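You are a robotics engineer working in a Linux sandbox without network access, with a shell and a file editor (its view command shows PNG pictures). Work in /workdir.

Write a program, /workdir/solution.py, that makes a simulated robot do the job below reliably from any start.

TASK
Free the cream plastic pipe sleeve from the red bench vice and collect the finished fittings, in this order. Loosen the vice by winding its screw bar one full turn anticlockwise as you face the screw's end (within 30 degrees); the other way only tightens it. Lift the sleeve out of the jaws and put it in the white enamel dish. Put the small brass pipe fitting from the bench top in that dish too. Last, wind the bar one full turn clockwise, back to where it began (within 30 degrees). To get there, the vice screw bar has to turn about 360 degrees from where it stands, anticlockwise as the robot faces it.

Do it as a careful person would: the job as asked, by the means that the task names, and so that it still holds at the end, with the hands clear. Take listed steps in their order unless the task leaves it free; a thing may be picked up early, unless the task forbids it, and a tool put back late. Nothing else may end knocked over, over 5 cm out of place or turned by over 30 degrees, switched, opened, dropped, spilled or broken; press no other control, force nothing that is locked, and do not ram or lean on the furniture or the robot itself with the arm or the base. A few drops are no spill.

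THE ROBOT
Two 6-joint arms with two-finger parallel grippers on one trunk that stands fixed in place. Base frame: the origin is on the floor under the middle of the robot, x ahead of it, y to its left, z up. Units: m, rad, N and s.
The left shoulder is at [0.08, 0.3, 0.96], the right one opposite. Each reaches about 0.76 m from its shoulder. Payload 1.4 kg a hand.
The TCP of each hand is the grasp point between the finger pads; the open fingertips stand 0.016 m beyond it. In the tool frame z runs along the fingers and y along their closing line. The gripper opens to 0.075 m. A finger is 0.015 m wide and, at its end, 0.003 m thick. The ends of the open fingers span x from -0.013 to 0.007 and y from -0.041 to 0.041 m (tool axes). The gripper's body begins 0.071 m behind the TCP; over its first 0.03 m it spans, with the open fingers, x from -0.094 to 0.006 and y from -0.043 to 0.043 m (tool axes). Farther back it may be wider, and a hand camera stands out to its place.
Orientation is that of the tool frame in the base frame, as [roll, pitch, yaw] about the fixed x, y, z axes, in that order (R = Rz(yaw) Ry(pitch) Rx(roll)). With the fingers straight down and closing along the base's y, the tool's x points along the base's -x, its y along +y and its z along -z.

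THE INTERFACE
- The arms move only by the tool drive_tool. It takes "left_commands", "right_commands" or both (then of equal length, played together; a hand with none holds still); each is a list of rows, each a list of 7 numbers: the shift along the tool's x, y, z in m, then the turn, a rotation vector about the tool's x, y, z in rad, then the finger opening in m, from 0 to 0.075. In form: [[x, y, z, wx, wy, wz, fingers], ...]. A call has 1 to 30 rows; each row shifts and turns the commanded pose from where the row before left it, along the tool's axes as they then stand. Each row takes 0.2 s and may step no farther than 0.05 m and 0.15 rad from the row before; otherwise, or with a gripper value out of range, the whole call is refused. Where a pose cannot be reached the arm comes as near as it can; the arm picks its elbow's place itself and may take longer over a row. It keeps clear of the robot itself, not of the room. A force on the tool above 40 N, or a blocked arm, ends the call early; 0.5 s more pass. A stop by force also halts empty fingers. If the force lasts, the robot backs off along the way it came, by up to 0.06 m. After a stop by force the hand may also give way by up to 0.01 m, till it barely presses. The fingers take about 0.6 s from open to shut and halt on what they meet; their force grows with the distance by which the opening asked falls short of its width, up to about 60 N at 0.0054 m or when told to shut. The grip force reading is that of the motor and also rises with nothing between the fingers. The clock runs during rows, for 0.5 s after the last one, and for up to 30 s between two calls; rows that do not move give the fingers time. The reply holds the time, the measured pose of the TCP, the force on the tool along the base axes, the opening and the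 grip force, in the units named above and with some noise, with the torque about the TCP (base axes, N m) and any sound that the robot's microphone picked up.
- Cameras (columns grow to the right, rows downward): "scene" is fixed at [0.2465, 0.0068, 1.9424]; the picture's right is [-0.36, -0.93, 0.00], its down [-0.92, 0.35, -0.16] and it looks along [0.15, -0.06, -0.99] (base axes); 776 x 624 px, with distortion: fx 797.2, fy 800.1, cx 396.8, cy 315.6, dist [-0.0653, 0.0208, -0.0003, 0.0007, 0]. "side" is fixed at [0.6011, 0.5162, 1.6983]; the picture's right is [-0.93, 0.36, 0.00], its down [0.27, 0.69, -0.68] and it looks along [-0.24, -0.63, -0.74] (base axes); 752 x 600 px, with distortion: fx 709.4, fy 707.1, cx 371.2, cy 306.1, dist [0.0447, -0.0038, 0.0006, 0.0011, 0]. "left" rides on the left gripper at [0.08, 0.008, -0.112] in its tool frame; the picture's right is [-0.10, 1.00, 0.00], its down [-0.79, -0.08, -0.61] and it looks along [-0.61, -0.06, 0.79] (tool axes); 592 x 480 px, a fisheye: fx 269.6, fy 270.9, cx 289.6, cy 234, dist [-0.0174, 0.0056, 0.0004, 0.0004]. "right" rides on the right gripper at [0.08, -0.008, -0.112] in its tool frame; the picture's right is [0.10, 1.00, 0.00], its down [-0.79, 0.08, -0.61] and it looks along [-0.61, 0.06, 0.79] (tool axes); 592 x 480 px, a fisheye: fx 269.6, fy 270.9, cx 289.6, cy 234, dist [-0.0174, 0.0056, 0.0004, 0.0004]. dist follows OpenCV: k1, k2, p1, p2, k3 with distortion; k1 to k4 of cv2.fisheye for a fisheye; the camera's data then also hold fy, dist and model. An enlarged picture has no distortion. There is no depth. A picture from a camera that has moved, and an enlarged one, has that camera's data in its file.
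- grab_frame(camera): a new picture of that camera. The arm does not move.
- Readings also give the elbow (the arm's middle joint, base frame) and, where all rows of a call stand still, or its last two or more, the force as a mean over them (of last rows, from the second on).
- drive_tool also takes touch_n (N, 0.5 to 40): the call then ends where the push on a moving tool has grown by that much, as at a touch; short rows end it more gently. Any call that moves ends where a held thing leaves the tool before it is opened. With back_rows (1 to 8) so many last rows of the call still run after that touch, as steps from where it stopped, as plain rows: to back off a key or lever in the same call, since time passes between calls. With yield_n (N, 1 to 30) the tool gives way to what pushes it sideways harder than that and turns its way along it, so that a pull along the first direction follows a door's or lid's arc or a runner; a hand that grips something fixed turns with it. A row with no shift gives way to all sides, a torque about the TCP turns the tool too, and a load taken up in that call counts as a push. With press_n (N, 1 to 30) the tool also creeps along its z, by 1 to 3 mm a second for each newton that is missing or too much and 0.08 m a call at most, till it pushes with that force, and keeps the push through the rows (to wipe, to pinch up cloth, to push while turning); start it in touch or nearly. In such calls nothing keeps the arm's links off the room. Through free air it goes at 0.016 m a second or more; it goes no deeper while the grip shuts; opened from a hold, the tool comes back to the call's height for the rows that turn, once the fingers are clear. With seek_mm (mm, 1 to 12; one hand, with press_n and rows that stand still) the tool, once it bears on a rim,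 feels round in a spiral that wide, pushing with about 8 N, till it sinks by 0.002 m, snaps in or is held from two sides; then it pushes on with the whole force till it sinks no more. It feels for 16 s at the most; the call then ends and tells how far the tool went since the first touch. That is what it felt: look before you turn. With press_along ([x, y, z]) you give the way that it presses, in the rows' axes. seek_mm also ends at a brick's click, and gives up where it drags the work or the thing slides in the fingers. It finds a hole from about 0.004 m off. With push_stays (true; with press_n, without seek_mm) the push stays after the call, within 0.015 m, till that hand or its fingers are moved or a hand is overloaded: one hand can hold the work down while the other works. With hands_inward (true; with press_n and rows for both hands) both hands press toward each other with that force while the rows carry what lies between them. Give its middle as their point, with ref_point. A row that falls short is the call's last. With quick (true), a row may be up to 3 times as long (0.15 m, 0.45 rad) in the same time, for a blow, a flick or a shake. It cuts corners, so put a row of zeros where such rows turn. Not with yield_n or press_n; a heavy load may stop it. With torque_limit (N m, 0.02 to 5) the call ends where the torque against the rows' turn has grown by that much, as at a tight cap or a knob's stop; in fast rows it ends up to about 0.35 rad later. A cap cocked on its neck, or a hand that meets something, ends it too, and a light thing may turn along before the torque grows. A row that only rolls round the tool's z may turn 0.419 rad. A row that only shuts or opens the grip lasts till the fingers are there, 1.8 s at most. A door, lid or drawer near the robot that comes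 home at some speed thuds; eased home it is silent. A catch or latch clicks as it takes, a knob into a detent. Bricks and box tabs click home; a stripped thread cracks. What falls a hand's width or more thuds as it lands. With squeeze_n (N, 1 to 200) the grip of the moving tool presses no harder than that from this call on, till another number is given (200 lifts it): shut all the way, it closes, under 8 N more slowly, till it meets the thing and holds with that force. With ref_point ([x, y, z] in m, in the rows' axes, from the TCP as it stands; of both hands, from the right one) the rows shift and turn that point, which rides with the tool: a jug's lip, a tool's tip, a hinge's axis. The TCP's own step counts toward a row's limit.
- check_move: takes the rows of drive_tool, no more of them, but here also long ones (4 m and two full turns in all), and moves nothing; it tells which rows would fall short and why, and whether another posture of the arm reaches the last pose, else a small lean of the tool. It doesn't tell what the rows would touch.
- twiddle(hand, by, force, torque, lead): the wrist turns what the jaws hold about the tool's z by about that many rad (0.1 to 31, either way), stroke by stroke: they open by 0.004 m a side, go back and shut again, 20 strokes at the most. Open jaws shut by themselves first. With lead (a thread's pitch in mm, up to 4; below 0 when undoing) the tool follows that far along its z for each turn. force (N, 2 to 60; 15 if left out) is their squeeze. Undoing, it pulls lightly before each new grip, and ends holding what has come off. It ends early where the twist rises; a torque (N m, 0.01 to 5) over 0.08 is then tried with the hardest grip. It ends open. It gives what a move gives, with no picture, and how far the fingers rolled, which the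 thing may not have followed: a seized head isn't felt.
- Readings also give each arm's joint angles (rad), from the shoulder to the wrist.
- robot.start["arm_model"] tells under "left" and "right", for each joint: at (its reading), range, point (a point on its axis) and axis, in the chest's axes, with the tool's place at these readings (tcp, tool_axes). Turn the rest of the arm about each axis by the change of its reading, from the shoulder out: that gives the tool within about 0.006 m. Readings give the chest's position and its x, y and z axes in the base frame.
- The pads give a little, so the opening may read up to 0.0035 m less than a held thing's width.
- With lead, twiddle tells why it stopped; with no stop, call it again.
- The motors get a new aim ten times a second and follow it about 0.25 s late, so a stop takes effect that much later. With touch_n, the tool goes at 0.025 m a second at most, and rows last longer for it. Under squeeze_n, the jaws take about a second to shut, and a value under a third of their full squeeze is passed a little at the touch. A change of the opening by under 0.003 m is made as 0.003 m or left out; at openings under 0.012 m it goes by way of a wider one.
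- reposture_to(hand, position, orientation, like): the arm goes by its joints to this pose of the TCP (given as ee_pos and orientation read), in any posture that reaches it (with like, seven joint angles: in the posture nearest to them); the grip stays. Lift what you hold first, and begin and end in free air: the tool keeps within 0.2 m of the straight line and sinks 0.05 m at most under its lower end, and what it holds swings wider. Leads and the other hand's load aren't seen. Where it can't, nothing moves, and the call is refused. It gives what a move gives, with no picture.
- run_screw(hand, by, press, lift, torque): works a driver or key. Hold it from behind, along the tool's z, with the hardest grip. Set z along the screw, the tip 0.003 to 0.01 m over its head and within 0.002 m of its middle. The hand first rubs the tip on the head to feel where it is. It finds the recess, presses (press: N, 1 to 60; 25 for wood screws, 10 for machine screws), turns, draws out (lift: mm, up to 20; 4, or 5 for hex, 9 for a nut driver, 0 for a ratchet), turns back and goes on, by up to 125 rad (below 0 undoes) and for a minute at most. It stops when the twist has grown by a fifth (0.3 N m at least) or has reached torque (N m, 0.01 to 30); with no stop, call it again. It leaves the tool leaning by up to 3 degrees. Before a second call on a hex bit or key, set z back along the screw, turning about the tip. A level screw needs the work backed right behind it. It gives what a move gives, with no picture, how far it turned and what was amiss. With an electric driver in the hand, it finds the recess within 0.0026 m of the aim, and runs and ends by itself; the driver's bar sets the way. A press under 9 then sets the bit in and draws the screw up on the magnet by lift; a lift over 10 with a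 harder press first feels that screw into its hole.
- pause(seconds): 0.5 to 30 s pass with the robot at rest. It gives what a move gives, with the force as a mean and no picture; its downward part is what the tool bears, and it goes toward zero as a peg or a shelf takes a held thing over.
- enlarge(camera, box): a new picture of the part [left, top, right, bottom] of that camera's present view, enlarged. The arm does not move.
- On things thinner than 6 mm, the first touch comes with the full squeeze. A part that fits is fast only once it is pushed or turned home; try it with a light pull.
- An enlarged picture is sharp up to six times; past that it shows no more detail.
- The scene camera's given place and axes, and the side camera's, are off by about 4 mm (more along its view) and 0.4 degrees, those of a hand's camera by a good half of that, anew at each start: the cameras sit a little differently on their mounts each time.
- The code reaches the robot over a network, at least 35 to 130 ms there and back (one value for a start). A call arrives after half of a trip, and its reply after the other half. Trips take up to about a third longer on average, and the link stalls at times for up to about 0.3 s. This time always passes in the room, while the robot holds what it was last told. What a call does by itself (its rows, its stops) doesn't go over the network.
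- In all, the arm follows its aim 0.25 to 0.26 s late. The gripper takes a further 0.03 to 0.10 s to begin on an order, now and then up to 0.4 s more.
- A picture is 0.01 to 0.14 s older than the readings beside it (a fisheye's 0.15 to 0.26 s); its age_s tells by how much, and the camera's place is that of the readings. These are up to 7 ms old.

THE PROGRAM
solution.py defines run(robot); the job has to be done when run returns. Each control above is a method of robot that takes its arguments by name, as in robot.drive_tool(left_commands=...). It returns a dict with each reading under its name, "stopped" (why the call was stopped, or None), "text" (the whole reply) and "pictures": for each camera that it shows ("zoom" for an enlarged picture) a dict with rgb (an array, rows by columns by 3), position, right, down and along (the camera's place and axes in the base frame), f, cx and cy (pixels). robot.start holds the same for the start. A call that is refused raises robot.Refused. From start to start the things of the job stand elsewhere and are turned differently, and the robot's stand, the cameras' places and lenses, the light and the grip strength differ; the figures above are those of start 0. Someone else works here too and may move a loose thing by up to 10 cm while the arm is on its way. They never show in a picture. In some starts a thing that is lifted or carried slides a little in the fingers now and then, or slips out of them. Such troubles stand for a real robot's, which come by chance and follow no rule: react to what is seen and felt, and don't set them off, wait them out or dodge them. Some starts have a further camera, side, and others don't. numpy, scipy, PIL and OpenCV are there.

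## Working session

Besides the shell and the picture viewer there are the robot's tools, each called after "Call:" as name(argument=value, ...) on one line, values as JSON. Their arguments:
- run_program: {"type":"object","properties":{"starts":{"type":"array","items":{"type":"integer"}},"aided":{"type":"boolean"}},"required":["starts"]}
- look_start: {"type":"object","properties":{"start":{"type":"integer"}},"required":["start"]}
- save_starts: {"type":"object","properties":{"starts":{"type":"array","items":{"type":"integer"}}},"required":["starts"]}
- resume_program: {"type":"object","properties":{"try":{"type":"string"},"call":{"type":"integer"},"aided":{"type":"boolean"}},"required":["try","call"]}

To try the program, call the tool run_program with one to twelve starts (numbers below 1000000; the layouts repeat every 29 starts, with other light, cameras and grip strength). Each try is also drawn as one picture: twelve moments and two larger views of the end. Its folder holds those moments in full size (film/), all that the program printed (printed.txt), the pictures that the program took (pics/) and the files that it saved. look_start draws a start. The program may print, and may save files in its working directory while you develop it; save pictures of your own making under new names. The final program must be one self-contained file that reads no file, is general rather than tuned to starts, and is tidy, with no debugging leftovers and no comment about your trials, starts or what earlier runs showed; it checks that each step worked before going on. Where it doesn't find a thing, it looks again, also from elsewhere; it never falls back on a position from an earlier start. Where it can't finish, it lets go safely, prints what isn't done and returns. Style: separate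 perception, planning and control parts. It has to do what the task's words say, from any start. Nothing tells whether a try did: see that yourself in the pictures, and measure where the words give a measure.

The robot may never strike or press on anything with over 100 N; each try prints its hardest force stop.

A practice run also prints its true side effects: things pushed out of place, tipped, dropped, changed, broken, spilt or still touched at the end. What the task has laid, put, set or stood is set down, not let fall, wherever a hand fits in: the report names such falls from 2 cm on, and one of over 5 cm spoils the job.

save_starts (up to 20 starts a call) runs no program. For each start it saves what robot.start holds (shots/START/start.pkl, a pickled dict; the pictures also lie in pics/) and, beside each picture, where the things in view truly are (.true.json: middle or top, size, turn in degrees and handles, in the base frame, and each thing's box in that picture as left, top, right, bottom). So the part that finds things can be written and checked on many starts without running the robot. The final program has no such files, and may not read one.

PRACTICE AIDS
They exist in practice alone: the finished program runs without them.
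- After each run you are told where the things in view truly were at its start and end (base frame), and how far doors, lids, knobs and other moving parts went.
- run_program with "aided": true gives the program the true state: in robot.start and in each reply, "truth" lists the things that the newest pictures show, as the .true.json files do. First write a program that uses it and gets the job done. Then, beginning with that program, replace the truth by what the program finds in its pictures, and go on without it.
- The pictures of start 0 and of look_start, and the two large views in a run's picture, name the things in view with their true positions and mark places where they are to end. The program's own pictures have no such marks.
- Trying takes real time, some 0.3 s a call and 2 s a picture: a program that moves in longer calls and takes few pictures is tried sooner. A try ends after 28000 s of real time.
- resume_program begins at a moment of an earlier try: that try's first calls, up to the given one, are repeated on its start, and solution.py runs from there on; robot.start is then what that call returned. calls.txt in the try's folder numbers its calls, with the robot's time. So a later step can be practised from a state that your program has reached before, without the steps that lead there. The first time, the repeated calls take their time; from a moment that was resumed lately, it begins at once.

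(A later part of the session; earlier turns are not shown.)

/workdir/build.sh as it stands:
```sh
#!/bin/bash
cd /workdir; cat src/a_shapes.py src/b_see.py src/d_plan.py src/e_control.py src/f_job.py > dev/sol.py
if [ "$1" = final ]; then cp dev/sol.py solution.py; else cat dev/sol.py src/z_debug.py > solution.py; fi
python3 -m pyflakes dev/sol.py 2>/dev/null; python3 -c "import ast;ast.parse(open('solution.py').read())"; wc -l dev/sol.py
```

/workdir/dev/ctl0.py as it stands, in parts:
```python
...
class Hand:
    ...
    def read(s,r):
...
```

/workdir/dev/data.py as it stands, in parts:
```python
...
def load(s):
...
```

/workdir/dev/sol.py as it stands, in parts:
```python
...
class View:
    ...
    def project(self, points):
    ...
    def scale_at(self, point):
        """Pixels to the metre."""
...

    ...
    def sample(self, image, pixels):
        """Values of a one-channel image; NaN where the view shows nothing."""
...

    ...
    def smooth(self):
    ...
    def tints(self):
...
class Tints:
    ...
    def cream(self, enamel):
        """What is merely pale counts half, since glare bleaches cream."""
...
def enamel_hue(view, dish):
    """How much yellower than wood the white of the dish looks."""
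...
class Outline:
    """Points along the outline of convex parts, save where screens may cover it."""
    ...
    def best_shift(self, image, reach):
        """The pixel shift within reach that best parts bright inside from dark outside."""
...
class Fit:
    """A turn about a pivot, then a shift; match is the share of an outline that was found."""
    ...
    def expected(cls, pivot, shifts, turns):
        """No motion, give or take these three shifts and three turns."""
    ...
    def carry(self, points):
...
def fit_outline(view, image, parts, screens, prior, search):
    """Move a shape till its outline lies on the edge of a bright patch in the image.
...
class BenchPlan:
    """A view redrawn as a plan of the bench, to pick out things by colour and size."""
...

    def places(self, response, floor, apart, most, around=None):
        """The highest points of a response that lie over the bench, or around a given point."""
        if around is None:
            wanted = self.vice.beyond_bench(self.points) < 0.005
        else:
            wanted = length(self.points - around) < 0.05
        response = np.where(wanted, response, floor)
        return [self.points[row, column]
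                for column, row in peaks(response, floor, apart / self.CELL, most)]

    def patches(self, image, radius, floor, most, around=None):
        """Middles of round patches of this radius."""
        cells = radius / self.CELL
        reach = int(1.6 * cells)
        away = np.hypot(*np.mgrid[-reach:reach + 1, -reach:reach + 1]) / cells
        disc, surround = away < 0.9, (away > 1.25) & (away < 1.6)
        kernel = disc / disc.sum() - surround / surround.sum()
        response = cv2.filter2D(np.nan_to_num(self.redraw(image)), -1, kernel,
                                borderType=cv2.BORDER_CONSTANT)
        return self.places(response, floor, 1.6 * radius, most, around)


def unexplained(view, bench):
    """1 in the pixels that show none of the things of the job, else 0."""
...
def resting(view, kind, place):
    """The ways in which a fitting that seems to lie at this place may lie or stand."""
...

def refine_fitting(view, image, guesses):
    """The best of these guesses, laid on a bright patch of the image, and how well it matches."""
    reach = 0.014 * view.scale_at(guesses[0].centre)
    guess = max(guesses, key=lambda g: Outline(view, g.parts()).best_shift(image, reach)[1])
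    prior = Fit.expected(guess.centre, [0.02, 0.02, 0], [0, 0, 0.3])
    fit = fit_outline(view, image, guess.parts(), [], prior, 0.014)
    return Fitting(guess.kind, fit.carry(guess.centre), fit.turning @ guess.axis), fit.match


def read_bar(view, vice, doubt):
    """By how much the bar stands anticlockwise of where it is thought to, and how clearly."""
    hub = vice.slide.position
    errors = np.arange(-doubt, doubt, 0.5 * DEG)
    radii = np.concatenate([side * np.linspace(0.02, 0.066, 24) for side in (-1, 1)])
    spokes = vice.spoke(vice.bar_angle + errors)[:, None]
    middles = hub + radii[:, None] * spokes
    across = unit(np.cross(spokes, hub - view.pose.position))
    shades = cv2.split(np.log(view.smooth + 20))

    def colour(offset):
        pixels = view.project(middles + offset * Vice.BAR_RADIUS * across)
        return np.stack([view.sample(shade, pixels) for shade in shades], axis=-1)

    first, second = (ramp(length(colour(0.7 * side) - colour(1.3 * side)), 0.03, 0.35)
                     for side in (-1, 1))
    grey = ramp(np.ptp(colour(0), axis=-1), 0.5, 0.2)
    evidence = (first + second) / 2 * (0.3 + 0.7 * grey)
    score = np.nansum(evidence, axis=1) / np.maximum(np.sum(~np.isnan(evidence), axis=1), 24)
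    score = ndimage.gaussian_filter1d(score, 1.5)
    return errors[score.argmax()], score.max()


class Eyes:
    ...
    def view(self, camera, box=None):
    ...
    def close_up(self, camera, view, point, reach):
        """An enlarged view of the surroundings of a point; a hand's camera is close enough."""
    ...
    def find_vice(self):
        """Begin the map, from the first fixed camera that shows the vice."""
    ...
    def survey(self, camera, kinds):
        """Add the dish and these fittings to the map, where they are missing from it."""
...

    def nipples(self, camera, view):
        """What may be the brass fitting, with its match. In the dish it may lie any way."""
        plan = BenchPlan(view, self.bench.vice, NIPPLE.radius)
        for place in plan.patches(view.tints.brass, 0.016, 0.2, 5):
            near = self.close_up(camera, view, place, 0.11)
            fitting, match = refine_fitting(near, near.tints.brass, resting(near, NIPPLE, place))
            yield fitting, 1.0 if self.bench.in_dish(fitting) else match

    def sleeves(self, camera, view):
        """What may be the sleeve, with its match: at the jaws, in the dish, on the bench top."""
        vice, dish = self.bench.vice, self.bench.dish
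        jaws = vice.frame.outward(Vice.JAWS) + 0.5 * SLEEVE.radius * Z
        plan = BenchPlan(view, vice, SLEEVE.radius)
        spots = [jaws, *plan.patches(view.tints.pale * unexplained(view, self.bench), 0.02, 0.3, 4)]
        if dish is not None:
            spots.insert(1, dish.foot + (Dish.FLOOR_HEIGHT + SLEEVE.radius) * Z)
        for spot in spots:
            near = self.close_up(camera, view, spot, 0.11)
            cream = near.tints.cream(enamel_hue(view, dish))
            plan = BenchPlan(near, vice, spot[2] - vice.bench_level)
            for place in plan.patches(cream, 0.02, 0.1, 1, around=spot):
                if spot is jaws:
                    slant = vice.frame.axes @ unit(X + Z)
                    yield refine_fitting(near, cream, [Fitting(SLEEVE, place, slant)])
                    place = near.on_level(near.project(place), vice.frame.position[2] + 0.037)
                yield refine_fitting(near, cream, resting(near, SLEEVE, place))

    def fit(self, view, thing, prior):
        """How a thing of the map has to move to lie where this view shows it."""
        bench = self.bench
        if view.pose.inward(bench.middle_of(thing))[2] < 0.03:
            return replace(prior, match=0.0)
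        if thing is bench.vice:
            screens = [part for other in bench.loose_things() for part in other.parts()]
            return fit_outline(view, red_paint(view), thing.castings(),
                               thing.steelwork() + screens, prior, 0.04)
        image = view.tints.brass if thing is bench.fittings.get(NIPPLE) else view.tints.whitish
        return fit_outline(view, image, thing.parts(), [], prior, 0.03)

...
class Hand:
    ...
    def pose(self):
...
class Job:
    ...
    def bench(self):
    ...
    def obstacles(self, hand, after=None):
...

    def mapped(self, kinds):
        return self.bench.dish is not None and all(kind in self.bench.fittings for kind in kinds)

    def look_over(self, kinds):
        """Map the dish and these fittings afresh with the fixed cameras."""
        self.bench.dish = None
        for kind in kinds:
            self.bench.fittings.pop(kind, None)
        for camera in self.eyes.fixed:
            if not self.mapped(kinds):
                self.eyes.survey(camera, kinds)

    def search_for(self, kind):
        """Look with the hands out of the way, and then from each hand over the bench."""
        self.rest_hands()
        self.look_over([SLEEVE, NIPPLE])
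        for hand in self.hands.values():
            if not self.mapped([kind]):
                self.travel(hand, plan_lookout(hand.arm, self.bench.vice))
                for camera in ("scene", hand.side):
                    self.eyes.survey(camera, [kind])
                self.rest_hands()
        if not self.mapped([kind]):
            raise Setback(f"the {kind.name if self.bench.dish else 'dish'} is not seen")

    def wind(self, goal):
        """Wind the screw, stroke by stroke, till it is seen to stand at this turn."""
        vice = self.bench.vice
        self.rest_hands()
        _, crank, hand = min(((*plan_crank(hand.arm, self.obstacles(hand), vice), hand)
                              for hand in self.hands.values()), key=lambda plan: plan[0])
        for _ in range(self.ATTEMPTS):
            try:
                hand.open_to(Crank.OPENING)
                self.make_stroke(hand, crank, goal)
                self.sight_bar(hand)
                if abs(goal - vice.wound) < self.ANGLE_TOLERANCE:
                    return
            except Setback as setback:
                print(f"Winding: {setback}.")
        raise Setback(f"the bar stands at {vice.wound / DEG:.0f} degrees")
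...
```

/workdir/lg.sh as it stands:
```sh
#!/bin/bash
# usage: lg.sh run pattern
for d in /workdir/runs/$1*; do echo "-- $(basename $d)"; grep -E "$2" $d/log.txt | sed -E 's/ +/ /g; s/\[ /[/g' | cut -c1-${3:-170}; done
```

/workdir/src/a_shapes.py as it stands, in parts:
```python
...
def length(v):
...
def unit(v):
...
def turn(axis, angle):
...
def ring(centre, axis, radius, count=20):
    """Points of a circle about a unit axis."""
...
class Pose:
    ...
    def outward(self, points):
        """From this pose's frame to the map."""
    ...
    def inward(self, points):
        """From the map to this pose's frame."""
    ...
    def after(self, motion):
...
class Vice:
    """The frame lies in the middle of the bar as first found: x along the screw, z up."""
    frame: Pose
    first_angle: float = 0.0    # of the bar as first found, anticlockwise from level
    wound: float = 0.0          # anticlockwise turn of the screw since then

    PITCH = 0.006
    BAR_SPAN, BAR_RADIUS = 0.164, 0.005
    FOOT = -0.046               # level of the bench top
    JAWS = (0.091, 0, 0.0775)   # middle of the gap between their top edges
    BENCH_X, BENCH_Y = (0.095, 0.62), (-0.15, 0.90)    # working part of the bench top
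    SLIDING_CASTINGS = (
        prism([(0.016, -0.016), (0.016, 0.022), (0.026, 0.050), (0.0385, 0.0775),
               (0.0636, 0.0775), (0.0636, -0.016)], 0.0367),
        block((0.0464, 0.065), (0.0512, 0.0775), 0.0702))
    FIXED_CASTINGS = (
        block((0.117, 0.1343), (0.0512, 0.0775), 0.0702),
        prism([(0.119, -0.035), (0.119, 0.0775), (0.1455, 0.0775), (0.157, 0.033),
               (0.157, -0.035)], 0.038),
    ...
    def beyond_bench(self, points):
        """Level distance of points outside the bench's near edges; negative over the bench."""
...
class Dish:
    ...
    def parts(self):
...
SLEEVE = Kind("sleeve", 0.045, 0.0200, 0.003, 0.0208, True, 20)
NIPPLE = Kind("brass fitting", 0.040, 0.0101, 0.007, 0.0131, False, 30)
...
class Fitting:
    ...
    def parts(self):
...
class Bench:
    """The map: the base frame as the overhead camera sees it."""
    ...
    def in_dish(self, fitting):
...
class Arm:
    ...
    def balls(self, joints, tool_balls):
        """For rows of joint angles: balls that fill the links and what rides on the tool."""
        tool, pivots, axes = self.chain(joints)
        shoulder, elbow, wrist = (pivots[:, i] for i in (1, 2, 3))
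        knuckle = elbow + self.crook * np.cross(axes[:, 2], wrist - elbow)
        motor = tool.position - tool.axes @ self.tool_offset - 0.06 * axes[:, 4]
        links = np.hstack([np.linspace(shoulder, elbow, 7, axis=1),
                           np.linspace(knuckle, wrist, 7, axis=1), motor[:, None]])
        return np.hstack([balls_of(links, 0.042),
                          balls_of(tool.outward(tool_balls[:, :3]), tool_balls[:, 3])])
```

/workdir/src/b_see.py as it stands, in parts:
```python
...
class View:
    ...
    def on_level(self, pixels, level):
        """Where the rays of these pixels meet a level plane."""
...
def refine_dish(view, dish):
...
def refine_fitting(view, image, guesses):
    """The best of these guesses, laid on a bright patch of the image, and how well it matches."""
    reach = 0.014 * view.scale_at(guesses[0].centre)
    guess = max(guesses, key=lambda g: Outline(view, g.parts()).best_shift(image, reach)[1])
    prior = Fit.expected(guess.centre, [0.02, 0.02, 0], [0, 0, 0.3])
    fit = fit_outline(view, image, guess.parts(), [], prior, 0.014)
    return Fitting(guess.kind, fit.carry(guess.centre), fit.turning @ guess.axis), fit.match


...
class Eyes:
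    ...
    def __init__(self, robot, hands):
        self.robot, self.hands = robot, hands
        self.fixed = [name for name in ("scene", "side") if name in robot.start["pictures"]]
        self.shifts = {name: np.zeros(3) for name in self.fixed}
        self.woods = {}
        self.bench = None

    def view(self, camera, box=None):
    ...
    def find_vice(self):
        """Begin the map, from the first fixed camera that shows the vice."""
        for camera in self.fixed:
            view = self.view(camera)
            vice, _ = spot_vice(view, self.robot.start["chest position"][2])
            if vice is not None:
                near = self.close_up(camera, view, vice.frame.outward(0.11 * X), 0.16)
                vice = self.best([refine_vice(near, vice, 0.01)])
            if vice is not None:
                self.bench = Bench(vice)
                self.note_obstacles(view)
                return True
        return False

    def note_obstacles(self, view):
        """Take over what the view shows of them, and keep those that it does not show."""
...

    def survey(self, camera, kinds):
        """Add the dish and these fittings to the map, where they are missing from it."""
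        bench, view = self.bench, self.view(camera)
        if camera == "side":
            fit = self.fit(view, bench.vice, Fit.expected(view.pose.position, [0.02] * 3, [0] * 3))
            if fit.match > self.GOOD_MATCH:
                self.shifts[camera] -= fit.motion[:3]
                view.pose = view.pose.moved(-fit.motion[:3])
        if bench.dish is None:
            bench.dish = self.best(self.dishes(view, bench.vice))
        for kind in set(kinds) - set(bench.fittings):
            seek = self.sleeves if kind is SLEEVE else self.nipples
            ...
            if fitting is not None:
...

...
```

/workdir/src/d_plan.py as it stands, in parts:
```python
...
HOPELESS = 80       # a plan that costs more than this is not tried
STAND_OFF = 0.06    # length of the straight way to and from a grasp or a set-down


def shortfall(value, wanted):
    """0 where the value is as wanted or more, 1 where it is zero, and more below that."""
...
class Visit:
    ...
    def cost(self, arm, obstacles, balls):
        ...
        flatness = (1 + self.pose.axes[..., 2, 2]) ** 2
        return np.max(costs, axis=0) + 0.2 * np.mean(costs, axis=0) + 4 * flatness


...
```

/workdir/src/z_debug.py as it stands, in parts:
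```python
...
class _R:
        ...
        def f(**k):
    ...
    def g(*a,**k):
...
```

```bash
cd /workdir && python3 - <<'E'
p='src/b_see.py'; s=open(p).read()
def rep(a,b):
    global s
    assert s.count(a)==1,a
    s=s.replace(a,b)
rep('''    def places(self, response, floor, apart, most, around=None):
        """The highest points of a response that lie over the bench, or around a given point."""
        if around is None:
            wanted = self.vice.beyond_bench(self.points) < 0.005
        else:
            wanted = length(self.points - around) < 0.05
        response = np.where(wanted, response, floor)
''','''    def places(self, response, floor, apart, most):
        """The highest points of a response that lie over the bench."""
        response = np.where(self.vice.beyond_bench(self.points) < 0.005, response, floor)
''')
rep('def patches(self, image, radius, floor, most, around=None):','def patches(self, image, radius, floor, most):')
rep('return self.places(response, floor, 1.6 * radius, most, around)','return self.places(response, floor, 1.6 * radius, most)')
a=s.index('def refine_fitting'); b=s.index('def read_bar')
s=s[:a]+'''def refine_fitting(view, image, guesses, search):
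    """The best of these guesses, laid on a bright patch of the image, and how well it matches."""
    reach = search * view.scale_at(guesses[0].centre)
    guess = max(guesses, key=lambda g: Outline(view, g.parts()).best_shift(image, reach)[1])
    prior = Fit.expected(guess.centre, [0.02, 0.02, 0], [0, 0, 0.3])
    fit = fit_outline(view, image, guess.parts(), [], prior, search)
    fitting = Fitting(guess.kind, fit.carry(guess.centre), fit.turning @ guess.axis)
    inside = 0.85 * Outline(view, fitting.parts()).pixels + 0.15 * view.project(fitting.centre)
    return fitting, min(fit.match, np.nan_to_num(view.sample(image, inside)).mean() - 0.1)


'''+s[b:]
a=s.index('    def nipples(self'); b=s.index('    def fit(self, view')
s=s[:a]+'''    def nipples(self, camera, view):
        """What may be the brass fitting, with its match. In the dish it may lie any way."""
        plan = BenchPlan(view, self.bench.vice, NIPPLE.radius)
        for place in plan.patches(view.tints.brass, 0.016, 0.2, 5):
            near = self.close_up(camera, view, place, 0.11)
            fitting, match = refine_fitting(near, near.tints.brass, resting(near, NIPPLE, place),
                                            0.012)
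            yield fitting, 1.0 if self.bench.in_dish(fitting) else match

    def sleeves(self, camera, view):
        """What may be the sleeve: on the jaws, in the dish, on the bench top, between the jaws."""
        vice, dish = self.bench.vice, self.bench.dish
        enamel = enamel_hue(view, dish)

        def at_rest(place):
            near = self.close_up(camera, view, place, 0.11)
            return refine_fitting(near, near.tints.cream(enamel), resting(near, SLEEVE, place), 0.04)

        wedged = Fitting(SLEEVE, vice.frame.outward(Vice.JAW_TOP) + 0.5 * SLEEVE.radius * Z,
                         vice.frame.axes @ unit(X + Z))
        jaws = self.close_up(camera, view, wedged.centre, 0.11)
        yield refine_fitting(jaws, jaws.tints.cream(enamel), [wedged], 0.05)
        if dish is not None:
            fitting, match = at_rest(dish.foot + (Dish.FLOOR_HEIGHT + SLEEVE.radius) * Z)
            yield fitting, 1.0 if match > self.GOOD_MATCH else match
        plan = BenchPlan(view, vice, SLEEVE.radius)
        strays = view.tints.cream(enamel) * unexplained(view, self.bench)
        yield from map(at_rest, plan.patches(strays, 0.022, 0.3, 4))
        yield at_rest(vice.frame.outward(Vice.THROAT) + SLEEVE.radius * Z)

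'''+s[b:]
open(p,'w').write(s)
p='src/a_shapes.py'; s=open(p).read()
rep('''    JAWS = (0.091, 0, 0.0775)   # middle of the gap between their top edges
''','''    JAW_TOP, THROAT = (0.091, 0, 0.0775), (0.091, 0, 0.020)     # top and floor of the gap
''')
open(p,'w').write(s)
E
./build.sh && cd dev && python3 s4.py 010 2>/dev/null | cut -c1-130
cat > t1.py <<'E'
from sol import *; from data import *
import sys,warnings; warnings.simplefilter('ignore')
np.set_printoptions(precision=1,suppress=True,linewidth=170)
class FR:
    def __init__(s,st): s.start=st
    def grab_frame(s,camera): return s.start
    def enlarge(s,camera,box):
        p=dict(s.start['pictures'][camera]); k=620/(box[3]-box[1])
        p['rgb']=cv2.resize(p['rgb'][box[1]:box[3],box[0]:box[2]],None,fx=k,fy=k,interpolation=cv2.INTER_CUBIC)
        p['fy']=p.get('fy',p['f'])*k; p['f']*=k; p['cx']=(p['cx']-box[0]+.5)*k-.5; p['cy']=(p['cy']-box[1]+.5)*k-.5
        return {'pictures':{'zoom':p}}
def one(s):
    st,T=load(s); j=Job(FR(st)); e=j.eyes; b,y,_=vice(T)
    if not e.find_vice(): return '%d novice'%s
    B=e.bench; o='%2d'%s; tr=lambda n:(np.array(T[n]['centre'])-b)@turn(Z,y)
    for cam in ('scene','side'):
        B.dish=None; B.fittings={}; e.survey(cam,[]); v=e.view(cam); o+=' |'+(' nodish' if B.dish is None else '')
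        for seek,n in ((e.sleeves,'pvc sleeve'),(e.nipples,'brass nipple')):
            L=[(length(B.vice.frame.inward(f.centre)-tr(n))<.012,m) for f,m in seek(cam,v)]
            hid=np.isnan(v.sample(v.smooth[...,0],v.project(ring(B.vice.frame.outward(tr(n)),Z,.015)))).mean()
            t=max([m for k,m in L if k],default=0); f=max([m for k,m in L if not k],default=0)
            o+=' %s %.2f/%.2f'%(n[-6],t,f)+('h' if hid>.2 else '')+('!!' if (t<.68 and hid<=.2) or f>.5 else '')
    return o
if __name__=='__main__':
    from multiprocessing import Pool
    for o in Pool(2).imap(one,[int(x) for x in sys.argv[1:]] or ALL): print(o)
E
python3 t1.py > t1.out; grep -c . t1.out; grep -E '!!|no' t1.out
```

```text
1545 dev/sol.py
0_start1 004 0.90 0.34 0.60 0.50 0.52 0.48 0.50 (array([-1.5, -0.5, -2.1]), array([0.7, 0. , 0.7])) 0.8s
0_start2 005 0.84 0.28 0.36 0.65 0.47 0.49 0.24 (array([-2.8, -0.9, -3.1]), array([0.7, 0. , 0.7])) 0.9s
0_start2 044 0.90 0.28 0.36 0.64 0.48 0.51 0.53 (array([-2.7,  0. ,  0.9]), array([ 0.7, -0. ,  0.7])) 0.9s
0_start2 067 0.18 1.00 0.37 0.62 0.51 0.49 0.16 (array([-0.5, -1.7,  0.5]), array([0., 0., 1.])) 0.8s
_start25 005 0.74 0.28 0.48 0.00 0.47 0.29 0.29 (array([-2.8,  0.3, -2.1]), array([0.7, 0.1, 0.7])) 0.7s
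_start25 042 0.77 0.28 0.49 0.49 0.34 0.31 0.32 (array([-2.3,  1.7,  0.9]), array([0.7, 0. , 0.7])) 0.7s
_start25 062 0.38 1.00 0.35 0.00 0.00 0.00 0.54 (array([-3.2,  3.4,  3.8]), array([-0.4,  0.9,  0. ])) 0.6s
0_start3 005 0.81 0.29 0.65 0.49 0.33 0.57 0.47 (array([-2.4, -0.7, -2.1]), array([0.7, 0. , 0.7])) 0.7s
0_start3 012 0.82 0.29 0.68 0.37 0.47 0.55 0.45 (array([-2.3, -0.7, -2.1]), array([0.7, 0. , 0.7])) 0.7s
0_start3 042 0.84 0.29 0.67 0.35 0.47 0.53 0.55 (array([-3.3, -0.1,  0.9]), array([ 0.7, -0. ,  0.7])) 0.7s
0_start3 065 0.19 1.00 0.68 0.44 0.53 0.55 0.07 (array([-4.6, -0.9,  4.8]), array([-0.6,  0.8, -0. ])) 0.7s
_start36 004 0.89 0.36 0.39 0.48 0.47 0.25 0.41 (array([-2. , -0.4, -2.1]), array([0.7, 0. , 0.7])) 0.7s
_start36 055 0.89 0.38 0.46 0.50 0.48 0.27 0.43 (array([-2.6, -0.2,  0.9]), array([0.7, 0. , 0.7])) 0.7s
_start36 076 0.26 1.00 0.32 0.48 0.50 0.29 0.00 (array([-3.2, -1.1,  3.8]), array([-0.5,  0.9, -0. ])) 0.7s
_start36 110 0.18 1.00 0.30 0.48 0.45 0.27 0.00 (array([-2.8, -1.5,  3.8]), array([-0.6,  0.8, -0. ])) 0.8s
0_start8 004 0.83 0.00 -0.02 0.35 0.37 0.34 0.47 (array([-0.1, -0.1, -2.1]), array([0.7, 0. , 0.7])) 0.7s
0_start8 044 0.89 0.00 0.37 0.00 0.37 0.37 0.34 (array([1.1, 0.3, 0.9]), array([0.7, 0. , 0.7])) 0.7s
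0_start8 062 0.38 0.43 0.00 0.35 0.37 0.34 0.44 None 0.7s
0_start8 088 0.37 1.00 0.00 0.43 0.38 0.37 0.43 (array([-1.7, -0.4,  3.8]), array([1., 0., 0.])) 0.7s
0multiprocessing.pool.RemoteTraceback: 
"""
Traceback (most recent call last):
  File "/workdir/dev/t1.py", line 14, in one
    if not e.find_vice(): return '%d novice'%s
           ~~~~~~~~~~~^^
  File "/workdir/dev/sol.py", line 817, in find_vice
    self.note_obstacles(view)
    ~~~~~~~~~~~~~~~~~~~^^^^^^
  File "/workdir/dev/sol.py", line 829, in note_obstacles
    bench.bulbs = renewed(bench.bulbs, find_bulbs(view, bench))
                                       ~~~~~~~~~~^^^^^^^^^^^^^
  File "/workdir/dev/sol.py", line 698, in find_bulbs
    pale = plan.redraw(view.tints.pale * unexplained(view, bench))
                       ^^^^^^^^^^
  File "/workdir/dev/sol.py", line 430, in tints
    return Tints(self.smooth, self.wood)
  File "/workdir/dev/sol.py", line 453, in __init__
    red, self.green, self.blue = cv2.split(np.log((rgb + 5) / (wood + 5)))
                                                               ~~~~~^~~
TypeError: unsupported operand type(s) for +: 'NoneType' and 'int'
"""

The above exception was the direct cause of the following exception:

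Traceback (most recent call last):
  File "/workdir/dev/t1.py", line 26, in <module>
    for o in Pool(2).imap(one,[int(x) for x in sys.argv[1:]] or ALL): print(o)
             ~~~~~~~~~~~~^^^^^^^^^^^^^^^^^^^^^^^^^^^^^^^^^^^^^^^^^^^
TypeError: unsupported operand type(s) for +: 'NoneType' and 'int'
```

```bash
cd /workdir && python3 - <<'E'
p='src/b_see.py'; s=open(p).read()
def rep(a,b):
    global s
    assert s.count(a)==1,a
    s=s.replace(a,b)
a=s.index('def refine_fitting'); b=s.index('def read_bar')
s=s[:a]+'''def refine_fitting(view, image, guesses, search):
    """The best of these guesses, laid on a bright patch of the image, and how well it matches."""
    for reach in view.scale_at(guesses[0].centre) * np.array([search, 0.008]):
        shifts, contrasts = zip(*(Outline(view, guess.parts()).best_shift(image, reach)
                                  for guess in guesses))
        best = np.argmax(contrasts)
        pixel = view.project(guesses[best].centre) + shifts[best]
        guesses = [replace(guess, centre=view.on_level(pixel, guess.centre[2])) for guess in guesses]
    guess = guesses[best]
    prior = Fit.expected(guess.centre, [0.02, 0.02, 0], [0, 0, 0.3])
    fit = fit_outline(view, image, guess.parts(), [], prior, 0.004)
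    fitting = Fitting(guess.kind, fit.carry(guess.centre), fit.turning @ guess.axis)
    inside = 0.8 * Outline(view, fitting.parts()).pixels + 0.2 * view.project(fitting.centre)
    return fitting, min(fit.match, np.nan_to_num(view.sample(image, inside)).mean())


'''+s[b:]
rep('''                self.bench = Bench(vice)
                self.note_obstacles(view)
''','''                self.bench = Bench(vice)
''')
rep('''        yield from map(at_rest, plan.patches(strays, 0.022, 0.3, 4))
        yield at_rest(vice.frame.outward(Vice.THROAT) + SLEEVE.radius * Z)
''','''        for place in (*plan.patches(strays, 0.022, 0.3, 4),
                      vice.frame.outward(Vice.THROAT) + SLEEVE.radius * Z):
            fitting, match = at_rest(place)
            if match > 0.75:    # other pale things match a stray sleeve in part
                yield fitting, match
''')
open(p,'w').write(s)
E
./build.sh && cd dev && python3 s4.py 010 2>/dev/null | cut -c1-100 | grep -E '06.|07.|08.|110'; python3 t1.py > t1.out; grep -c . t1.out; grep -E '!!|no' t1.out
```

```text
1552 dev/sol.py
0_start2 067 0.28 1.00 (array([-0.5, -1.7,  0.5]), array([0., 0., 1.])) 1.0s
_start25 062 0.45 1.00 (array([-3.2,  3.4,  3.8]), array([-0.4,  0.9,  0. ])) 0.9s
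0_start3 065 0.27 1.00 (array([-4.6, -0.9,  4.8]), array([-0.6,  0.8, -0. ])) 0.9s
_start36 076 0.30 1.00 (array([-3.2, -1.1,  3.8]), array([-0.5,  0.9, -0. ])) 0.9s
_start36 110 0.33 1.00 (array([-2.8, -1.5,  3.8]), array([-0.6,  0.8, -0. ])) 1.1s
0_start8 062 0.40 1.00 (array([-1.8, -0.3,  3.8]), array([1. , 0.1, 0. ])) 0.9s
0_start8 088 0.38 1.00 (array([-1.7, -0.4,  3.8]), array([1., 0., 0.])) 0.9s
Still running in the background as job /tmp/bash_jobs.1000/122a491d4d2a (pid 3828).
```

```bash
cd /workdir/dev; grep -c . t1.out; grep -c '!!' t1.out; grep -E '!!|no' t1.out | head -50; head -8 t1.out
```

```text
100
89
 0 | s 0.75/0.24 n 0.80/0.00 | s 0.65/0.25!! n 0.81/0.41
 1 | s 0.73/0.24 n 0.44/0.00!! | s 0.54/0.26h n 0.69/0.00
 2 | s 0.81/0.24 n 0.72/0.09 | s 0.58/0.24!! n 0.72/0.00
 3 | s 0.72/0.28 n 0.39/0.00h | s 0.82/0.29 n 0.57/0.00!!
 4 | s 0.68/0.24!! n 0.62/0.00!! | s 0.88/0.25 n 0.82/0.00
 5 | s 0.70/0.24 n 0.74/0.11 | s 0.42/0.23!! n 0.76/0.00
 6 | s 0.77/0.24 n 0.67/0.08!! | s 0.41/0.20!! n 0.68/0.00
 7 | s 0.74/0.24 n 0.53/0.25!! | s 0.70/0.26h n 0.72/0.43
 8 | s 0.68/0.25!! n 0.55/0.16!! | s 0.53/0.25!! n 0.70/0.08
 9 | s 0.70/0.21 n 0.58/0.00!! | s 0.00/0.29h n 0.67/0.37!!
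11 | s 0.74/0.25 n 0.67/0.00!! | s 0.66/0.25!! n 0.72/0.00
12 | s 0.59/0.24!! n 0.55/0.00!! | s 0.38/0.26!! n 0.78/0.31
13 | s 0.75/0.23 n 0.60/0.00!! | s 0.48/0.31!! n 0.76/0.00
14 | s 0.60/0.25!! n 0.84/0.18 | s 0.77/0.26 n 0.82/0.02
15 | s 0.72/0.24 n 0.40/0.05!! | s 0.56/0.25!! n 0.72/0.00
16 | s 0.63/0.25!! n 0.81/0.00 | s 0.47/0.25!! n 0.82/0.21
17 | s 0.79/0.24 n 0.62/0.00!! | s 0.52/0.24!! n 0.83/0.09
18 | s 0.50/0.25!! n 0.69/0.00 | s 0.91/0.25 n 0.52/0.00!!
19 | s 0.61/0.25!! n 0.67/0.15!! | s 0.39/0.26!! n 0.00/0.79!!
20 | s 0.64/0.25!! n 0.71/0.33 | s 0.53/0.26!! n 0.64/0.00!!
21 | s 0.55/0.25!! n 0.72/0.00 | s 0.68/0.25h n 0.77/0.00
23 | s 0.58/0.24!! n 0.84/0.00 | s 0.30/0.24h n 0.64/0.00!!
24 | s 0.85/0.24 n 0.51/0.00!! | s 0.55/0.25!! n 0.68/0.00
25 | s 0.71/0.22 n 0.60/0.00!! | s 0.67/0.25!! n 0.51/0.16!!
26 | s 0.61/0.77!! n 0.69/0.00 | s 0.55/0.24h n 0.62/0.00!!
27 | s 0.82/0.25 n 0.52/0.00!! | s 0.68/0.24!! n 0.33/0.39!!
28 | s 0.71/0.25 n 0.64/0.00!! | s 0.33/0.27!! n 0.63/0.10!!
29 | s 0.77/0.24 n 0.85/0.00 | s 0.44/0.28!! n 0.66/0.00!!
30 | s 0.61/0.24!! n 0.52/0.00!! | s 0.78/0.24 n 0.72/0.00
31 | s 0.59/0.24!! n 0.47/0.00!! | s 0.00/0.24h n 0.71/0.00
32 | s 0.67/0.25!! n 0.45/0.00!! | s 0.54/0.25!! n 0.54/0.07!!
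33 | s 0.70/0.25 n 0.58/0.00!! | s 0.62/0.32!! n 0.62/0.00!!
34 | s 0.67/0.25!! n 0.57/0.00!! | s 0.46/0.24h n 0.56/0.00!!
35 | s 0.41/0.25!! n 0.59/0.06!! | s 0.44/0.26!! n 0.69/0.00
37 | s 0.90/0.23 n 0.68/0.00 | s 0.62/0.24!! n 0.65/0.00!!
38 | s 0.69/0.24 n 0.45/0.44!! | s 0.00/0.25h n 0.80/0.00
39 | s 0.65/0.23!! n 0.74/0.29 | s 0.56/0.25!! n 0.63/0.00!!
40 | s 0.76/0.25 n 0.67/0.00!! | s 0.51/0.25!! n 0.78/0.00
43 | s 0.64/0.25!! n 0.69/0.00 | s 0.72/0.26 n 0.80/0.38
44 | s 0.81/0.25 n 0.72/0.07 | s 0.41/0.26!! n 0.65/0.00!!
45 | s 0.77/0.24 n 0.82/0.00 | s 0.47/0.24!! n 0.84/0.00
46 | s 0.83/0.24 n 0.47/0.00!! | s 0.55/0.19!! n 0.76/0.01
47 | s 0.64/0.25!! n 0.35/0.05!! | s 0.00/0.25h n 0.76/0.00
48 | s 0.70/0.24 n 0.74/0.29 | s 0.42/0.26!! n 0.80/0.00
49 | s 0.71/0.24 n 0.53/0.28!! | s 0.62/0.26!! n 0.63/0.00!!
50 | s 0.76/0.24 n 0.56/0.32!! | s 0.55/0.26!! n 0.69/0.31
51 | s 0.60/0.20!! n 0.55/0.00!! | s 0.66/0.25!! n 0.74/0.37
52 | s 0.65/0.24!! n 0.58/0.00!! | s 0.00/0.25h n 0.66/0.00!!
53 | s 0.55/0.25!! n 0.59/0.00!! | s 0.76/0.28 n 0.55/0.00!!
54 | s 0.68/0.23!! n 0.42/0.00!! | s 0.67/0.25!! n 0.64/0.00!!
 0 | s 0.75/0.24 n 0.80/0.00 | s 0.65/0.25!! n 0.81/0.41
 1 | s 0.73/0.24 n 0.44/0.00!! | s 0.54/0.26h n 0.69/0.00
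 2 | s 0.81/0.24 n 0.72/0.09 | s 0.58/0.24!! n 0.72/0.00
 3 | s 0.72/0.28 n 0.39/0.00h | s 0.82/0.29 n 0.57/0.00!!
 4 | s 0.68/0.24!! n 0.62/0.00!! | s 0.88/0.25 n 0.82/0.00
 5 | s 0.70/0.24 n 0.74/0.11 | s 0.42/0.23!! n 0.76/0.00
 6 | s 0.77/0.24 n 0.67/0.08!! | s 0.41/0.20!! n 0.68/0.00
 7 | s 0.74/0.24 n 0.53/0.25!! | s 0.70/0.26h n 0.72/0.43
```

```bash
cd /workdir && python3 - <<'E'
p='src/b_see.py'; s=open(p).read()
def rep(a,b):
    global s
    assert s.count(a)==1,a
    s=s.replace(a,b)
rep('''    fitting = Fitting(guess.kind, fit.carry(guess.centre), fit.turning @ guess.axis)
    inside = 0.8 * Outline(view, fitting.parts()).pixels + 0.2 * view.project(fitting.centre)
    return fitting, min(fit.match, np.nan_to_num(view.sample(image, inside)).mean())
''','''    return Fitting(guess.kind, fit.carry(guess.centre), fit.turning @ guess.axis), fit.match
''')
rep('''        guesses = [replace(guess, centre=view.on_level(pixel, guess.centre[2])) for guess in guesses]
''','''        guesses = [replace(g, centre=view.on_level(pixel, g.centre[2])) for g in guesses]
''')
a=s.index('    def survey(self'); b=s.index('    def fit(self, view')
s=s[:a]+'''    def mapped(self, kinds):
        return self.bench.dish is not None and all(kind in self.bench.fittings for kind in kinds)

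    def look_over(self, kinds):
        """Map the dish and these fittings afresh with the fixed cameras."""
        self.bench.dish = None
        for kind in kinds:
            self.bench.fittings.pop(kind, None)
        for camera in self.fixed:
            if not self.mapped(kinds):
                self.survey(camera, kinds)

    def survey(self, camera, kinds):
        """Add the dish and these fittings to the map, where they are missing from it."""
        bench, view = self.bench, self.view(camera)
        if camera != "scene":
            self.align(camera, view)
        if bench.dish is None:
            bench.dish = self.find_dish(view)
        for kind, find in ((SLEEVE, self.find_sleeve), (NIPPLE, self.find_nipple)):
            if kind in kinds and kind not in bench.fittings:
                fitting = find(camera, view)
                if fitting is not None:
                    bench.fittings[kind] = fitting
        if camera == "scene":
            self.note_obstacles(view)

    def align(self, camera, view):
        """Bring another camera's view into line with the map, by the vice."""
        turns = [0.04 * view.fisheye] * 3
        fit = self.fit(view, self.bench.vice, Fit.expected(view.pose.position, [0.012] * 3, turns))
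        if fit.match > self.GOOD_MATCH:
            view.pose = view.pose.after(-fit.motion)
            if camera in self.fixed:
                self.shifts[camera] -= fit.motion[:3]

    def find_dish(self, view):
        plan = BenchPlan(view, self.bench.vice, Dish.RIM_HEIGHT)
        return self.best(refine_dish(view, Dish(rim - Dish.RIM_HEIGHT * Z))
                         for rim in plan.patches(view.tints.pale, Dish.RIM_RADIUS, 0.3, 3))

    def find_nipple(self, camera, view):
        def at_rest(place):
            """In the dish it may lie any way or partly hidden, so its colour is proof there."""
            near = self.close_up(camera, view, place, 0.11)
            fitting, match = refine_fitting(near, near.tints.brass, resting(near, NIPPLE, place),
                                            0.012)
            return fitting, 1.0 if self.bench.in_dish(fitting) else match

        plan = BenchPlan(view, self.bench.vice, NIPPLE.radius)
        return self.best(map(at_rest, plan.patches(view.tints.brass, 0.016, 0.2, 5)))

    def find_sleeve(self, camera, view):
        """Other pale things match it in part, so only where it was left will a fair match do."""
        for sleeve, match in self.sleeve_candidates(camera, view):
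            expected = self.sleeve_left is not None and length(sleeve.centre - self.sleeve_left) < 0.06
            if match > (0.42 if expected else 0.72):
                return sleeve
        return None

    def sleeve_candidates(self, camera, view):
        """Best fits on the jaws, in the dish, on the bench top and down between the jaws."""
        vice, dish = self.bench.vice, self.bench.dish
        enamel = enamel_hue(view, dish)
        wedged = Fitting(SLEEVE, vice.frame.outward(Vice.JAW_TOP) + 0.5 * SLEEVE.radius * Z,
                         vice.frame.axes @ unit(X + Z))
        near = self.close_up(camera, view, wedged.centre, 0.11)
        yield refine_fitting(near, near.tints.cream(enamel), [wedged], 0.05)

        places = [] if dish is None else [dish.foot + (Dish.FLOOR_HEIGHT + SLEEVE.radius) * Z]
        strays = view.tints.cream(enamel) * unexplained(view, self.bench)
        places += BenchPlan(view, vice, SLEEVE.radius).patches(strays, 0.022, 0.5, 4)
        places.append(vice.frame.outward(Vice.THROAT) + SLEEVE.radius * Z)
        for place in places:
            near = self.close_up(camera, view, place, 0.11)
            yield refine_fitting(near, near.tints.cream(enamel), resting(near, SLEEVE, place), 0.04)

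'''+s[b:]
rep('''        self.woods = {}
''','''        self.woods = {}
        self.sleeve_left = None     # where the sleeve should be, as far as the robot knows
''')
rep('''                self.bench = Bench(vice)
''','''                self.bench, self.sleeve_left = Bench(vice), vice.frame.outward(Vice.JAW_TOP)
''')
open(p,'w').write(s)

p='src/a_shapes.py'; s=open(p).read()
rep('''        links = np.hstack([np.linspace(shoulder, elbow, 7, axis=1),
''','''        links = np.hstack([np.linspace(shoulder, elbow, 7, axis=1)[:, 2:],
''')
open(p,'w').write(s)

p='src/d_plan.py'; s=open(p).read()
rep('''        return np.max(costs, axis=0) + 0.2 * np.mean(costs, axis=0) + 4 * flatness
''','''        lens = self.pose.position + self.pose.axes @ LENS
        grazing = np.minimum(shortfall(lens[..., 2] - obstacles.bench.vice.bench_level, 0.05), 3)
        return np.max(costs, axis=0) + 0.2 * np.mean(costs, axis=0) + 4 * flatness + 4 * grazing
''')
rep('''STAND_OFF = 0.06    # length of the straight way to and from a grasp or a set-down
''','''STAND_OFF = 0.06    # length of the straight way to and from a grasp or a set-down
LENS = np.array([0.08, 0, -0.112])      # of the hand's camera, in the tool frame
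''')
open(p,'w').write(s)
E
./build.sh; cd dev; timeout 570 python3 t2.py $(seq 0 99) > t2.out; wc -l t2.out; awk -F'|' '{split($2,a," "); split($3,b," "); if (a[2]+0>12||b[2]+0>12||$2~/ [1-9][0-9]+\.[0-9] .* off/&&0) print}' t2.out | head -0; python3 - <<'E'
import re
for l in open('/workdir/dev/t2.out'):
    P=l.split('|')[1:]; c=[sum(map(float,re.findall(r'\d+\.\d',p))) if 'none' not in p else 999 for p in P]
    if max(c)>24: print(l.rstrip())
E
```

```text
1574 dev/sol.py
51 t2.out
36 l 99.0(18) r  2.1(24) | r    0.5 36/ 0 d 0    2.9 22/22 off 17 fall 10 | l   39.6 51/ 5 d16    8.4 42/41 off 28 fall 16  13s
48 l  7.8(36) r  0.5(12) | r    0.6 37/ 0 d 0    4.7 56/29 off 20 fall 12 | l   27.8 51/ 6 d19    9.3 44/44 off 17 fall 20  12s/workdir/dev/t2.py:10: RuntimeWarning: invalid value encountered in arccos
  def tl(p): return '%2d/%2d'%(np.degrees(np.arccos(-p.axes[2,2])),abs(np.degrees(np.arcsin(p.axes[2,1]))))
multiprocessing.pool.RemoteTraceback: 
"""
Traceback (most recent call last):
  File "/workdir/dev/t2.py", line 27, in one
    o+='| %s%s %5.1f %s d%2d  %5.1f %s off %2d fall %2d '%(h[0],'E' if e else ' ',c,tl(g.visit.pose),g.load.centre[2]*1000,min(c2,999),tl(v.pose),B.dish.off_centre(f.centre)*1000,1000*(f.centre[2]-B.dish.foot[2]-.005-kind.radius))
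                                                                                    ~~^^^^^^^^^^^^^^
  File "/workdir/dev/t2.py", line 10, in tl
    def tl(p): return '%2d/%2d'%(np.degrees(np.arccos(-p.axes[2,2])),abs(np.degrees(np.arcsin(p.axes[2,1]))))
                      ~~~~~~~~~^~~~~~~~~~~~~~~~~~~~~~~~~~~~~~~~~~~~~~~~~~~~~~~~~~~~~~~~~~~~~~~~~~~~~~~~~~~~~~
ValueError: cannot convert float NaN to integer
"""

The above exception was the direct cause of the following exception:

Traceback (most recent call last):
  File "/workdir/dev/t2.py", line 31, in <module>
    for o in Pool(2).imap(one,[int(x) for x in sys.argv[1:]]): print(o)
             ~~~~~~~~~~~~^^^^^^^^^^^^^^^^^^^^^^^^^^^^^^^^^^^^
ValueError: cannot convert float NaN to integer
```

```bash
cd /workdir/dev; sed -i 's/np.arccos(-p.axes\[2,2\])/np.arccos(np.clip(-p.axes[2,2],-1,1))/' t2.py ../src/z_debug.py; timeout 570 python3 t2.py $(seq 51 99) >> t2.out; python3 - <<'E'
import re
for l in open('/workdir/dev/t2.out'):
    P=l.split('|')[1:]; c=[sum(map(float,re.findall(r'\d+\.\d',p))) if 'none' not in p else 999 for p in P]
    if max(c)>17 or l.startswith(' 3 '): print(l.rstrip())
E
../lg.sh 010_start3 'grasp|plan_|SURVEY' 150 | sed -n '1,26p'
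```

```text
 3 l 99.0(17) r  2.1(23) | r    0.5 36/ 0 d 0    4.2 48/30 off 17 fall 12 | rE  10.5 63/ 0 d 9    8.7 43/25 off 27 fall 13  23s
20 l 99.0( 3) r  1.9(21) | l    2.8 67/ 2 d 2    3.5 53/27 off 19 fall  9 | l   10.9 50/ 0 d12    7.4 50/14 off 27 fall 14  12s
36 l 99.0(18) r  2.1(24) | r    0.5 36/ 0 d 0    2.9 22/22 off 17 fall 10 | l   39.6 51/ 5 d16    8.4 42/41 off 28 fall 16  13s
48 l  7.8(36) r  0.5(12) | r    0.6 37/ 0 d 0    4.7 56/29 off 20 fall 12 | l   27.8 51/ 6 d19    9.3 44/44 off 17 fall 20  12s
49 l 99.0( 3) r  1.9(21) | l    2.8 68/ 2 d 2    3.4 53/27 off 20 fall  9 | l   11.1 50/ 0 d12    6.6 51/12 off 24 fall 12  11s
61 l 99.0(17) r  2.2(24) | r    0.5 34/ 0 d 0    4.5 48/31 off 21 fall 14 | rE  11.7 64/ 0 d 6    7.0 45/18 off 21 fall 12  19s
65 l 99.0(35) r  0.0( 2) | r    4.7 77/ 1 d 4   21.6 81/ 1 off 13 fall 19 | lE  10.9 50/ 0 d 9    4.8 41/ 1 off 24 fall 10  14s
78 l 99.0( 3) r  1.9(21) | l    2.9 68/ 2 d 4    3.3 52/29 off 19 fall  9 | l   10.2 50/ 0 d13    8.2 44/14 off 28 fall 15  11s
93 l  8.4(36) r  0.2( 8) | r    1.1 52/ 0 d 0   16.3 75/ 0 off 10 fall 20 | lE   6.4 53/ 0 d 8   18.5 64/ 0 off 28 fall 17  11s
94 l 99.0(35) r  0.0( 2) | r    4.7 77/ 1 d 4   21.5 81/ 2 off 14 fall 19 | lE  10.9 50/ 0 d 9    4.6 43/ 0 off 17 fall  7  14s
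-- 010_start3
 0.0 #5 SURVEY scene dish [307.9 67. -28. ] [309.6 67.7 -28. ] | sleeve [92. 0. 90.] [0.8 -0. 0.6] [92. 0. 90.] 53 | brass fitting [120.6 514. -32.9] 
 11.2 #12 SURVEY scene dish [307.8 67. -28. ] [309.6 67.7 -28. ] | sleeve [92. 0. 90.] [0.8 0. 0.6] [92. 0. 90.] 53 | brass fitting [120.6 513.7 -32.9
 73.3 #42 SURVEY scene dish [307.8 67. -28. ] [309.6 67.7 -28. ] | sleeve [90. -0. 87.] [0.7 0. 0.7] [90. -0. 87.] 47 | brass fitting [120.6 513.7 -32
 73.3 #42 grasp R False 0.6 tilt 33 incl 0 [-0.3 -0. 0.6]
 73.3 #42 plan_into_dish R 4.6 tilt 49 incl 29 [324.1 55.7 -10.1] [0.3 -0.7 0.7]
 73.3 #42 grasp L False 5.6 tilt 67 incl -13 [-3.3 0.1 7. ]
 73.3 #42 plan_into_dish L 110.0 tilt 68 incl -68 [285.4 91.5 -10.2] [0.9 0.5 -0.1]
 73.3 #42 plan_relay L 2.1 tilt 33 incl -16 [151. 201.8 -23.6] [1. 0.1 0.2]
 97.3 #53 plan_into_dish R 4.8 tilt 50 incl 28 [325.2 54.7 -9.4] [0.3 -0.7 0.7]
121.2 #65 SURVEY scene dish [308.1 66.8 -28. ] [310.6 66.8 -28. ] | sleeve [316.6 69.9 -25. ] [0.8 0.6 -0. ] [316.6 69.9 -25. ] 90 | brass fitting [12
121.2 #68 SURVEY scene dish [308.1 66.8 -28. ] [310.6 66.8 -28. ] | sleeve [316.6 69.9 -25. ] [0.8 0.6 -0. ] [316.6 69.9 -25. ] 90 | brass fitting [12
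121.2 #68 grasp R False 45.6 tilt 85 incl 3 [-0.2 6.3 -9. ]
121.2 #68 plan_into_dish R 13.2 tilt 51 incl -38 [309.3 90.9 -5.4] [-0.6 -0.6 0.6]
121.2 #68 grasp R True 5.2 tilt 74 incl 0 [-1. -0. 4.]
121.2 #68 plan_into_dish R 7.8 tilt 49 incl 6 [293.6 85.3 -14.1] [0.5 0.9 0.1]
121.2 #68 grasp L False 1.6 tilt 19 incl 0 [-0.7 0. 7.8]
121.2 #68 plan_into_dish L 57.4 tilt 68 incl 47 [277.5 95.8 -7. ] [0.1 0.9 -0.4]
121.2 #68 plan_relay L 1.9 tilt 36 incl -10 [150.6 178.5 -28.2] [-0.9 0.2 -0.3]
121.2 #68 grasp L True 3.3 tilt 22 incl 0 [-1. -0. 7.9]
121.2 #68 plan_into_dish L 69.9 tilt 72 incl -58 [287.2 90.8 -9.6] [0.1 0.5 -0.9]
121.2 #68 plan_relay L 1.5 tilt 42 incl -3 [152.7 141.1 -30.2] [0.5 0.9 -0.1]
149.6 #78 SURVEY scene dish [308.1 66.8 -28. ] [310.6 66.8 -28. ] | sleeve [316.6 69.9 -25. ] [0.8 0.6 -0. ] [316.6 69.9 -25. ] 90 | brass fitting [12
149.6 #78 grasp R False 58.0 tilt 85 incl 7 [-0.1 4.5 -2.8]
149.6 #78 plan_into_dish R 16.6 tilt 53 incl 3 [293. 86.9 -15.2] [-0.8 0.4 0.4]
149.6 #78 grasp R True 15.2 tilt 69 incl 0 [-1. -0. 1.]
```

```bash
cd /workdir; ./lg.sh 010 'PLACE' 170 | awk '/^--/{print;next} {k=$4 $5; if(k!=last) print; last=k}' | sed -E 's/^ ?[0-9.]+ //'
```

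```text
-- 010_start1
-- 010_start2
#15 PLACE right Vice 0.98 [-7.7 -7.3 4.7 2.4 -1.1 0.5] shift [7.7 7.3 -4.7] twist [0.9 -0.9 -2.4]
#57 PLACE right Dish 0.71 [-5.8 -2.9 2.9 -0.2 -0.1 0.3] shift [9.6 11.3 -7.7] twist [1.9 0.3 -2.3]
#73 PLACE left brass fitting 0.00/0.91/0.78 [0.7 -3.2 -1.8 -0.9 -0.4 -2.6] shift [-0.7 3.2 1.8] twist [-2.5 0.3 -1.2]
#83 PLACE left Dish 0.84/0.86 [-8.7 -1.2 4.3 -0.9 -1.4 2.6] shift [6.1 4.4 -1.7] twist [-0.8 0.3 0.2]
#97 PLACE right Vice 0.89 [0.9 4.1 -9.4 0.9 -1.6 1.1] shift [8.7 7.3 1.7] twist [0.4 1.6 -3.1]
-- 010_start25
#45 PLACE left Vice 0.89 [-5.4 1.3 -2.4 -0.7 0.3 -1.8] shift [5.4 -1.3 2.4] twist [-1.9 -0.4 -0.2]
#54 PLACE left Dish 0.72/0.90 [-0.8 4.4 1.1 -0.2 -3.8 0. ] shift [4.5 -7.2 -0.1] twist [0.7 2.6 -2.1]
#68 PLACE left brass fitting 0.20/1.00/0.95 [2.5 2.6 -10.5 -2.3 -0.9 -0.8] shift [2. -9.8 10.4] twist [-1.8 3.3 -2.1]
#78 PLACE left Dish 0.71/0.91 [-7.5 -6.5 9.8 -0.1 0.6 1.3] shift [7.2 -4.4 1.3] twist [-1.3 2.9 -1.1]
#89 PLACE right Vice 0.85 [0. -2.9 1.7 -0.5 0. 0.8] shift [14.3 -4.6 1.6] twist [-0.5 1.7 -3.9]
-- 010_start3
#55 PLACE right Dish 0.72 [-0.5 -2.8 8.9 1.4 -2.5 0.1] shift [-7. 5.4 -15.9] twist [1. 4. -1.5]
#71 PLACE right brass fitting 0.74 [-6.7 17. 5.4 1.1 -0.1 0.6] shift [-0.3 -11.6 -21.3] twist [1.7 4.9 -1.9]
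#81 PLACE left brass fitting 0.89/0.00/0.92 [9.3 -8.5 -5.8 -2.7 -0.4 -2.2] shift [-9.3 8.5 5.8] twist [-2.5 2. -1.5]
-- 010_start36
#15 PLACE right Vice 0.93 [-1.7 -4.8 -3.3 -0. 0.8 -0.2] shift [1.7 4.8 3.3] twist [-0.8 0.2 -0.1]
#69 PLACE right Dish 0.90/1.00 [0.3 -2.9 1.7 -0.4 -0.6 -0.6] shift [1.5 4.5 1.6] twist [-0.6 0.1 0. ]
#83 NOPLACE left brass fitting 0.44/0.74/0.00/0.00 [0. 0. 0. 0. 0. 0.] shift [0. 0. 0.] twist [0. 0. 0.]
#98 PLACE left Dish 0.87/0.96 [-9. -1.4 3.1 -1.7 -2.8 -1.9] shift [6.7 6.6 -12.9] twist [-2.2 3.8 1.3]
#114 PLACE right Vice 0.82 [-3. 1. -3.2 -0.6 0.9 -0. ] shift [4.5 3.5 4.7] twist [0.4 -0.2 0.4]
-- 010_start8
#48 PLACE left Vice 0.85 [4.6 4.2 5.2 -1.5 -2.3 -0.8] shift [-4.6 -4.2 -5.2] twist [-2.4 0.8 1.2]
#55 PLACE left Dish 0.95 [7.3 7.7 5.9 3.3 -1.6 -0.2] shift [-12.1 -14.2 -11.7] twist [-1.3 4.4 -0.2]
#69 PLACE left brass fitting 0.64/0.89 [-7.8 6.8 0.8 0.2 -0. 0.5] shift [-4.3 -20.9 -12.5] twist [-0.8 4.5 0.2]
#79 PLACE left Dish 0.76 [6.5 -6.6 -3.2 -0.5 0.5 0.1] shift [-8.2 -15. -7. ] twist [-0.3 3.9 0.5]
#92 PLACE right Vice 0.87 [-0.8 0.9 -0.3 -0.3 0.1 -0.4] shift [-1.3 -8.5 3.5] twist [-0.3 0. -2.9]
```

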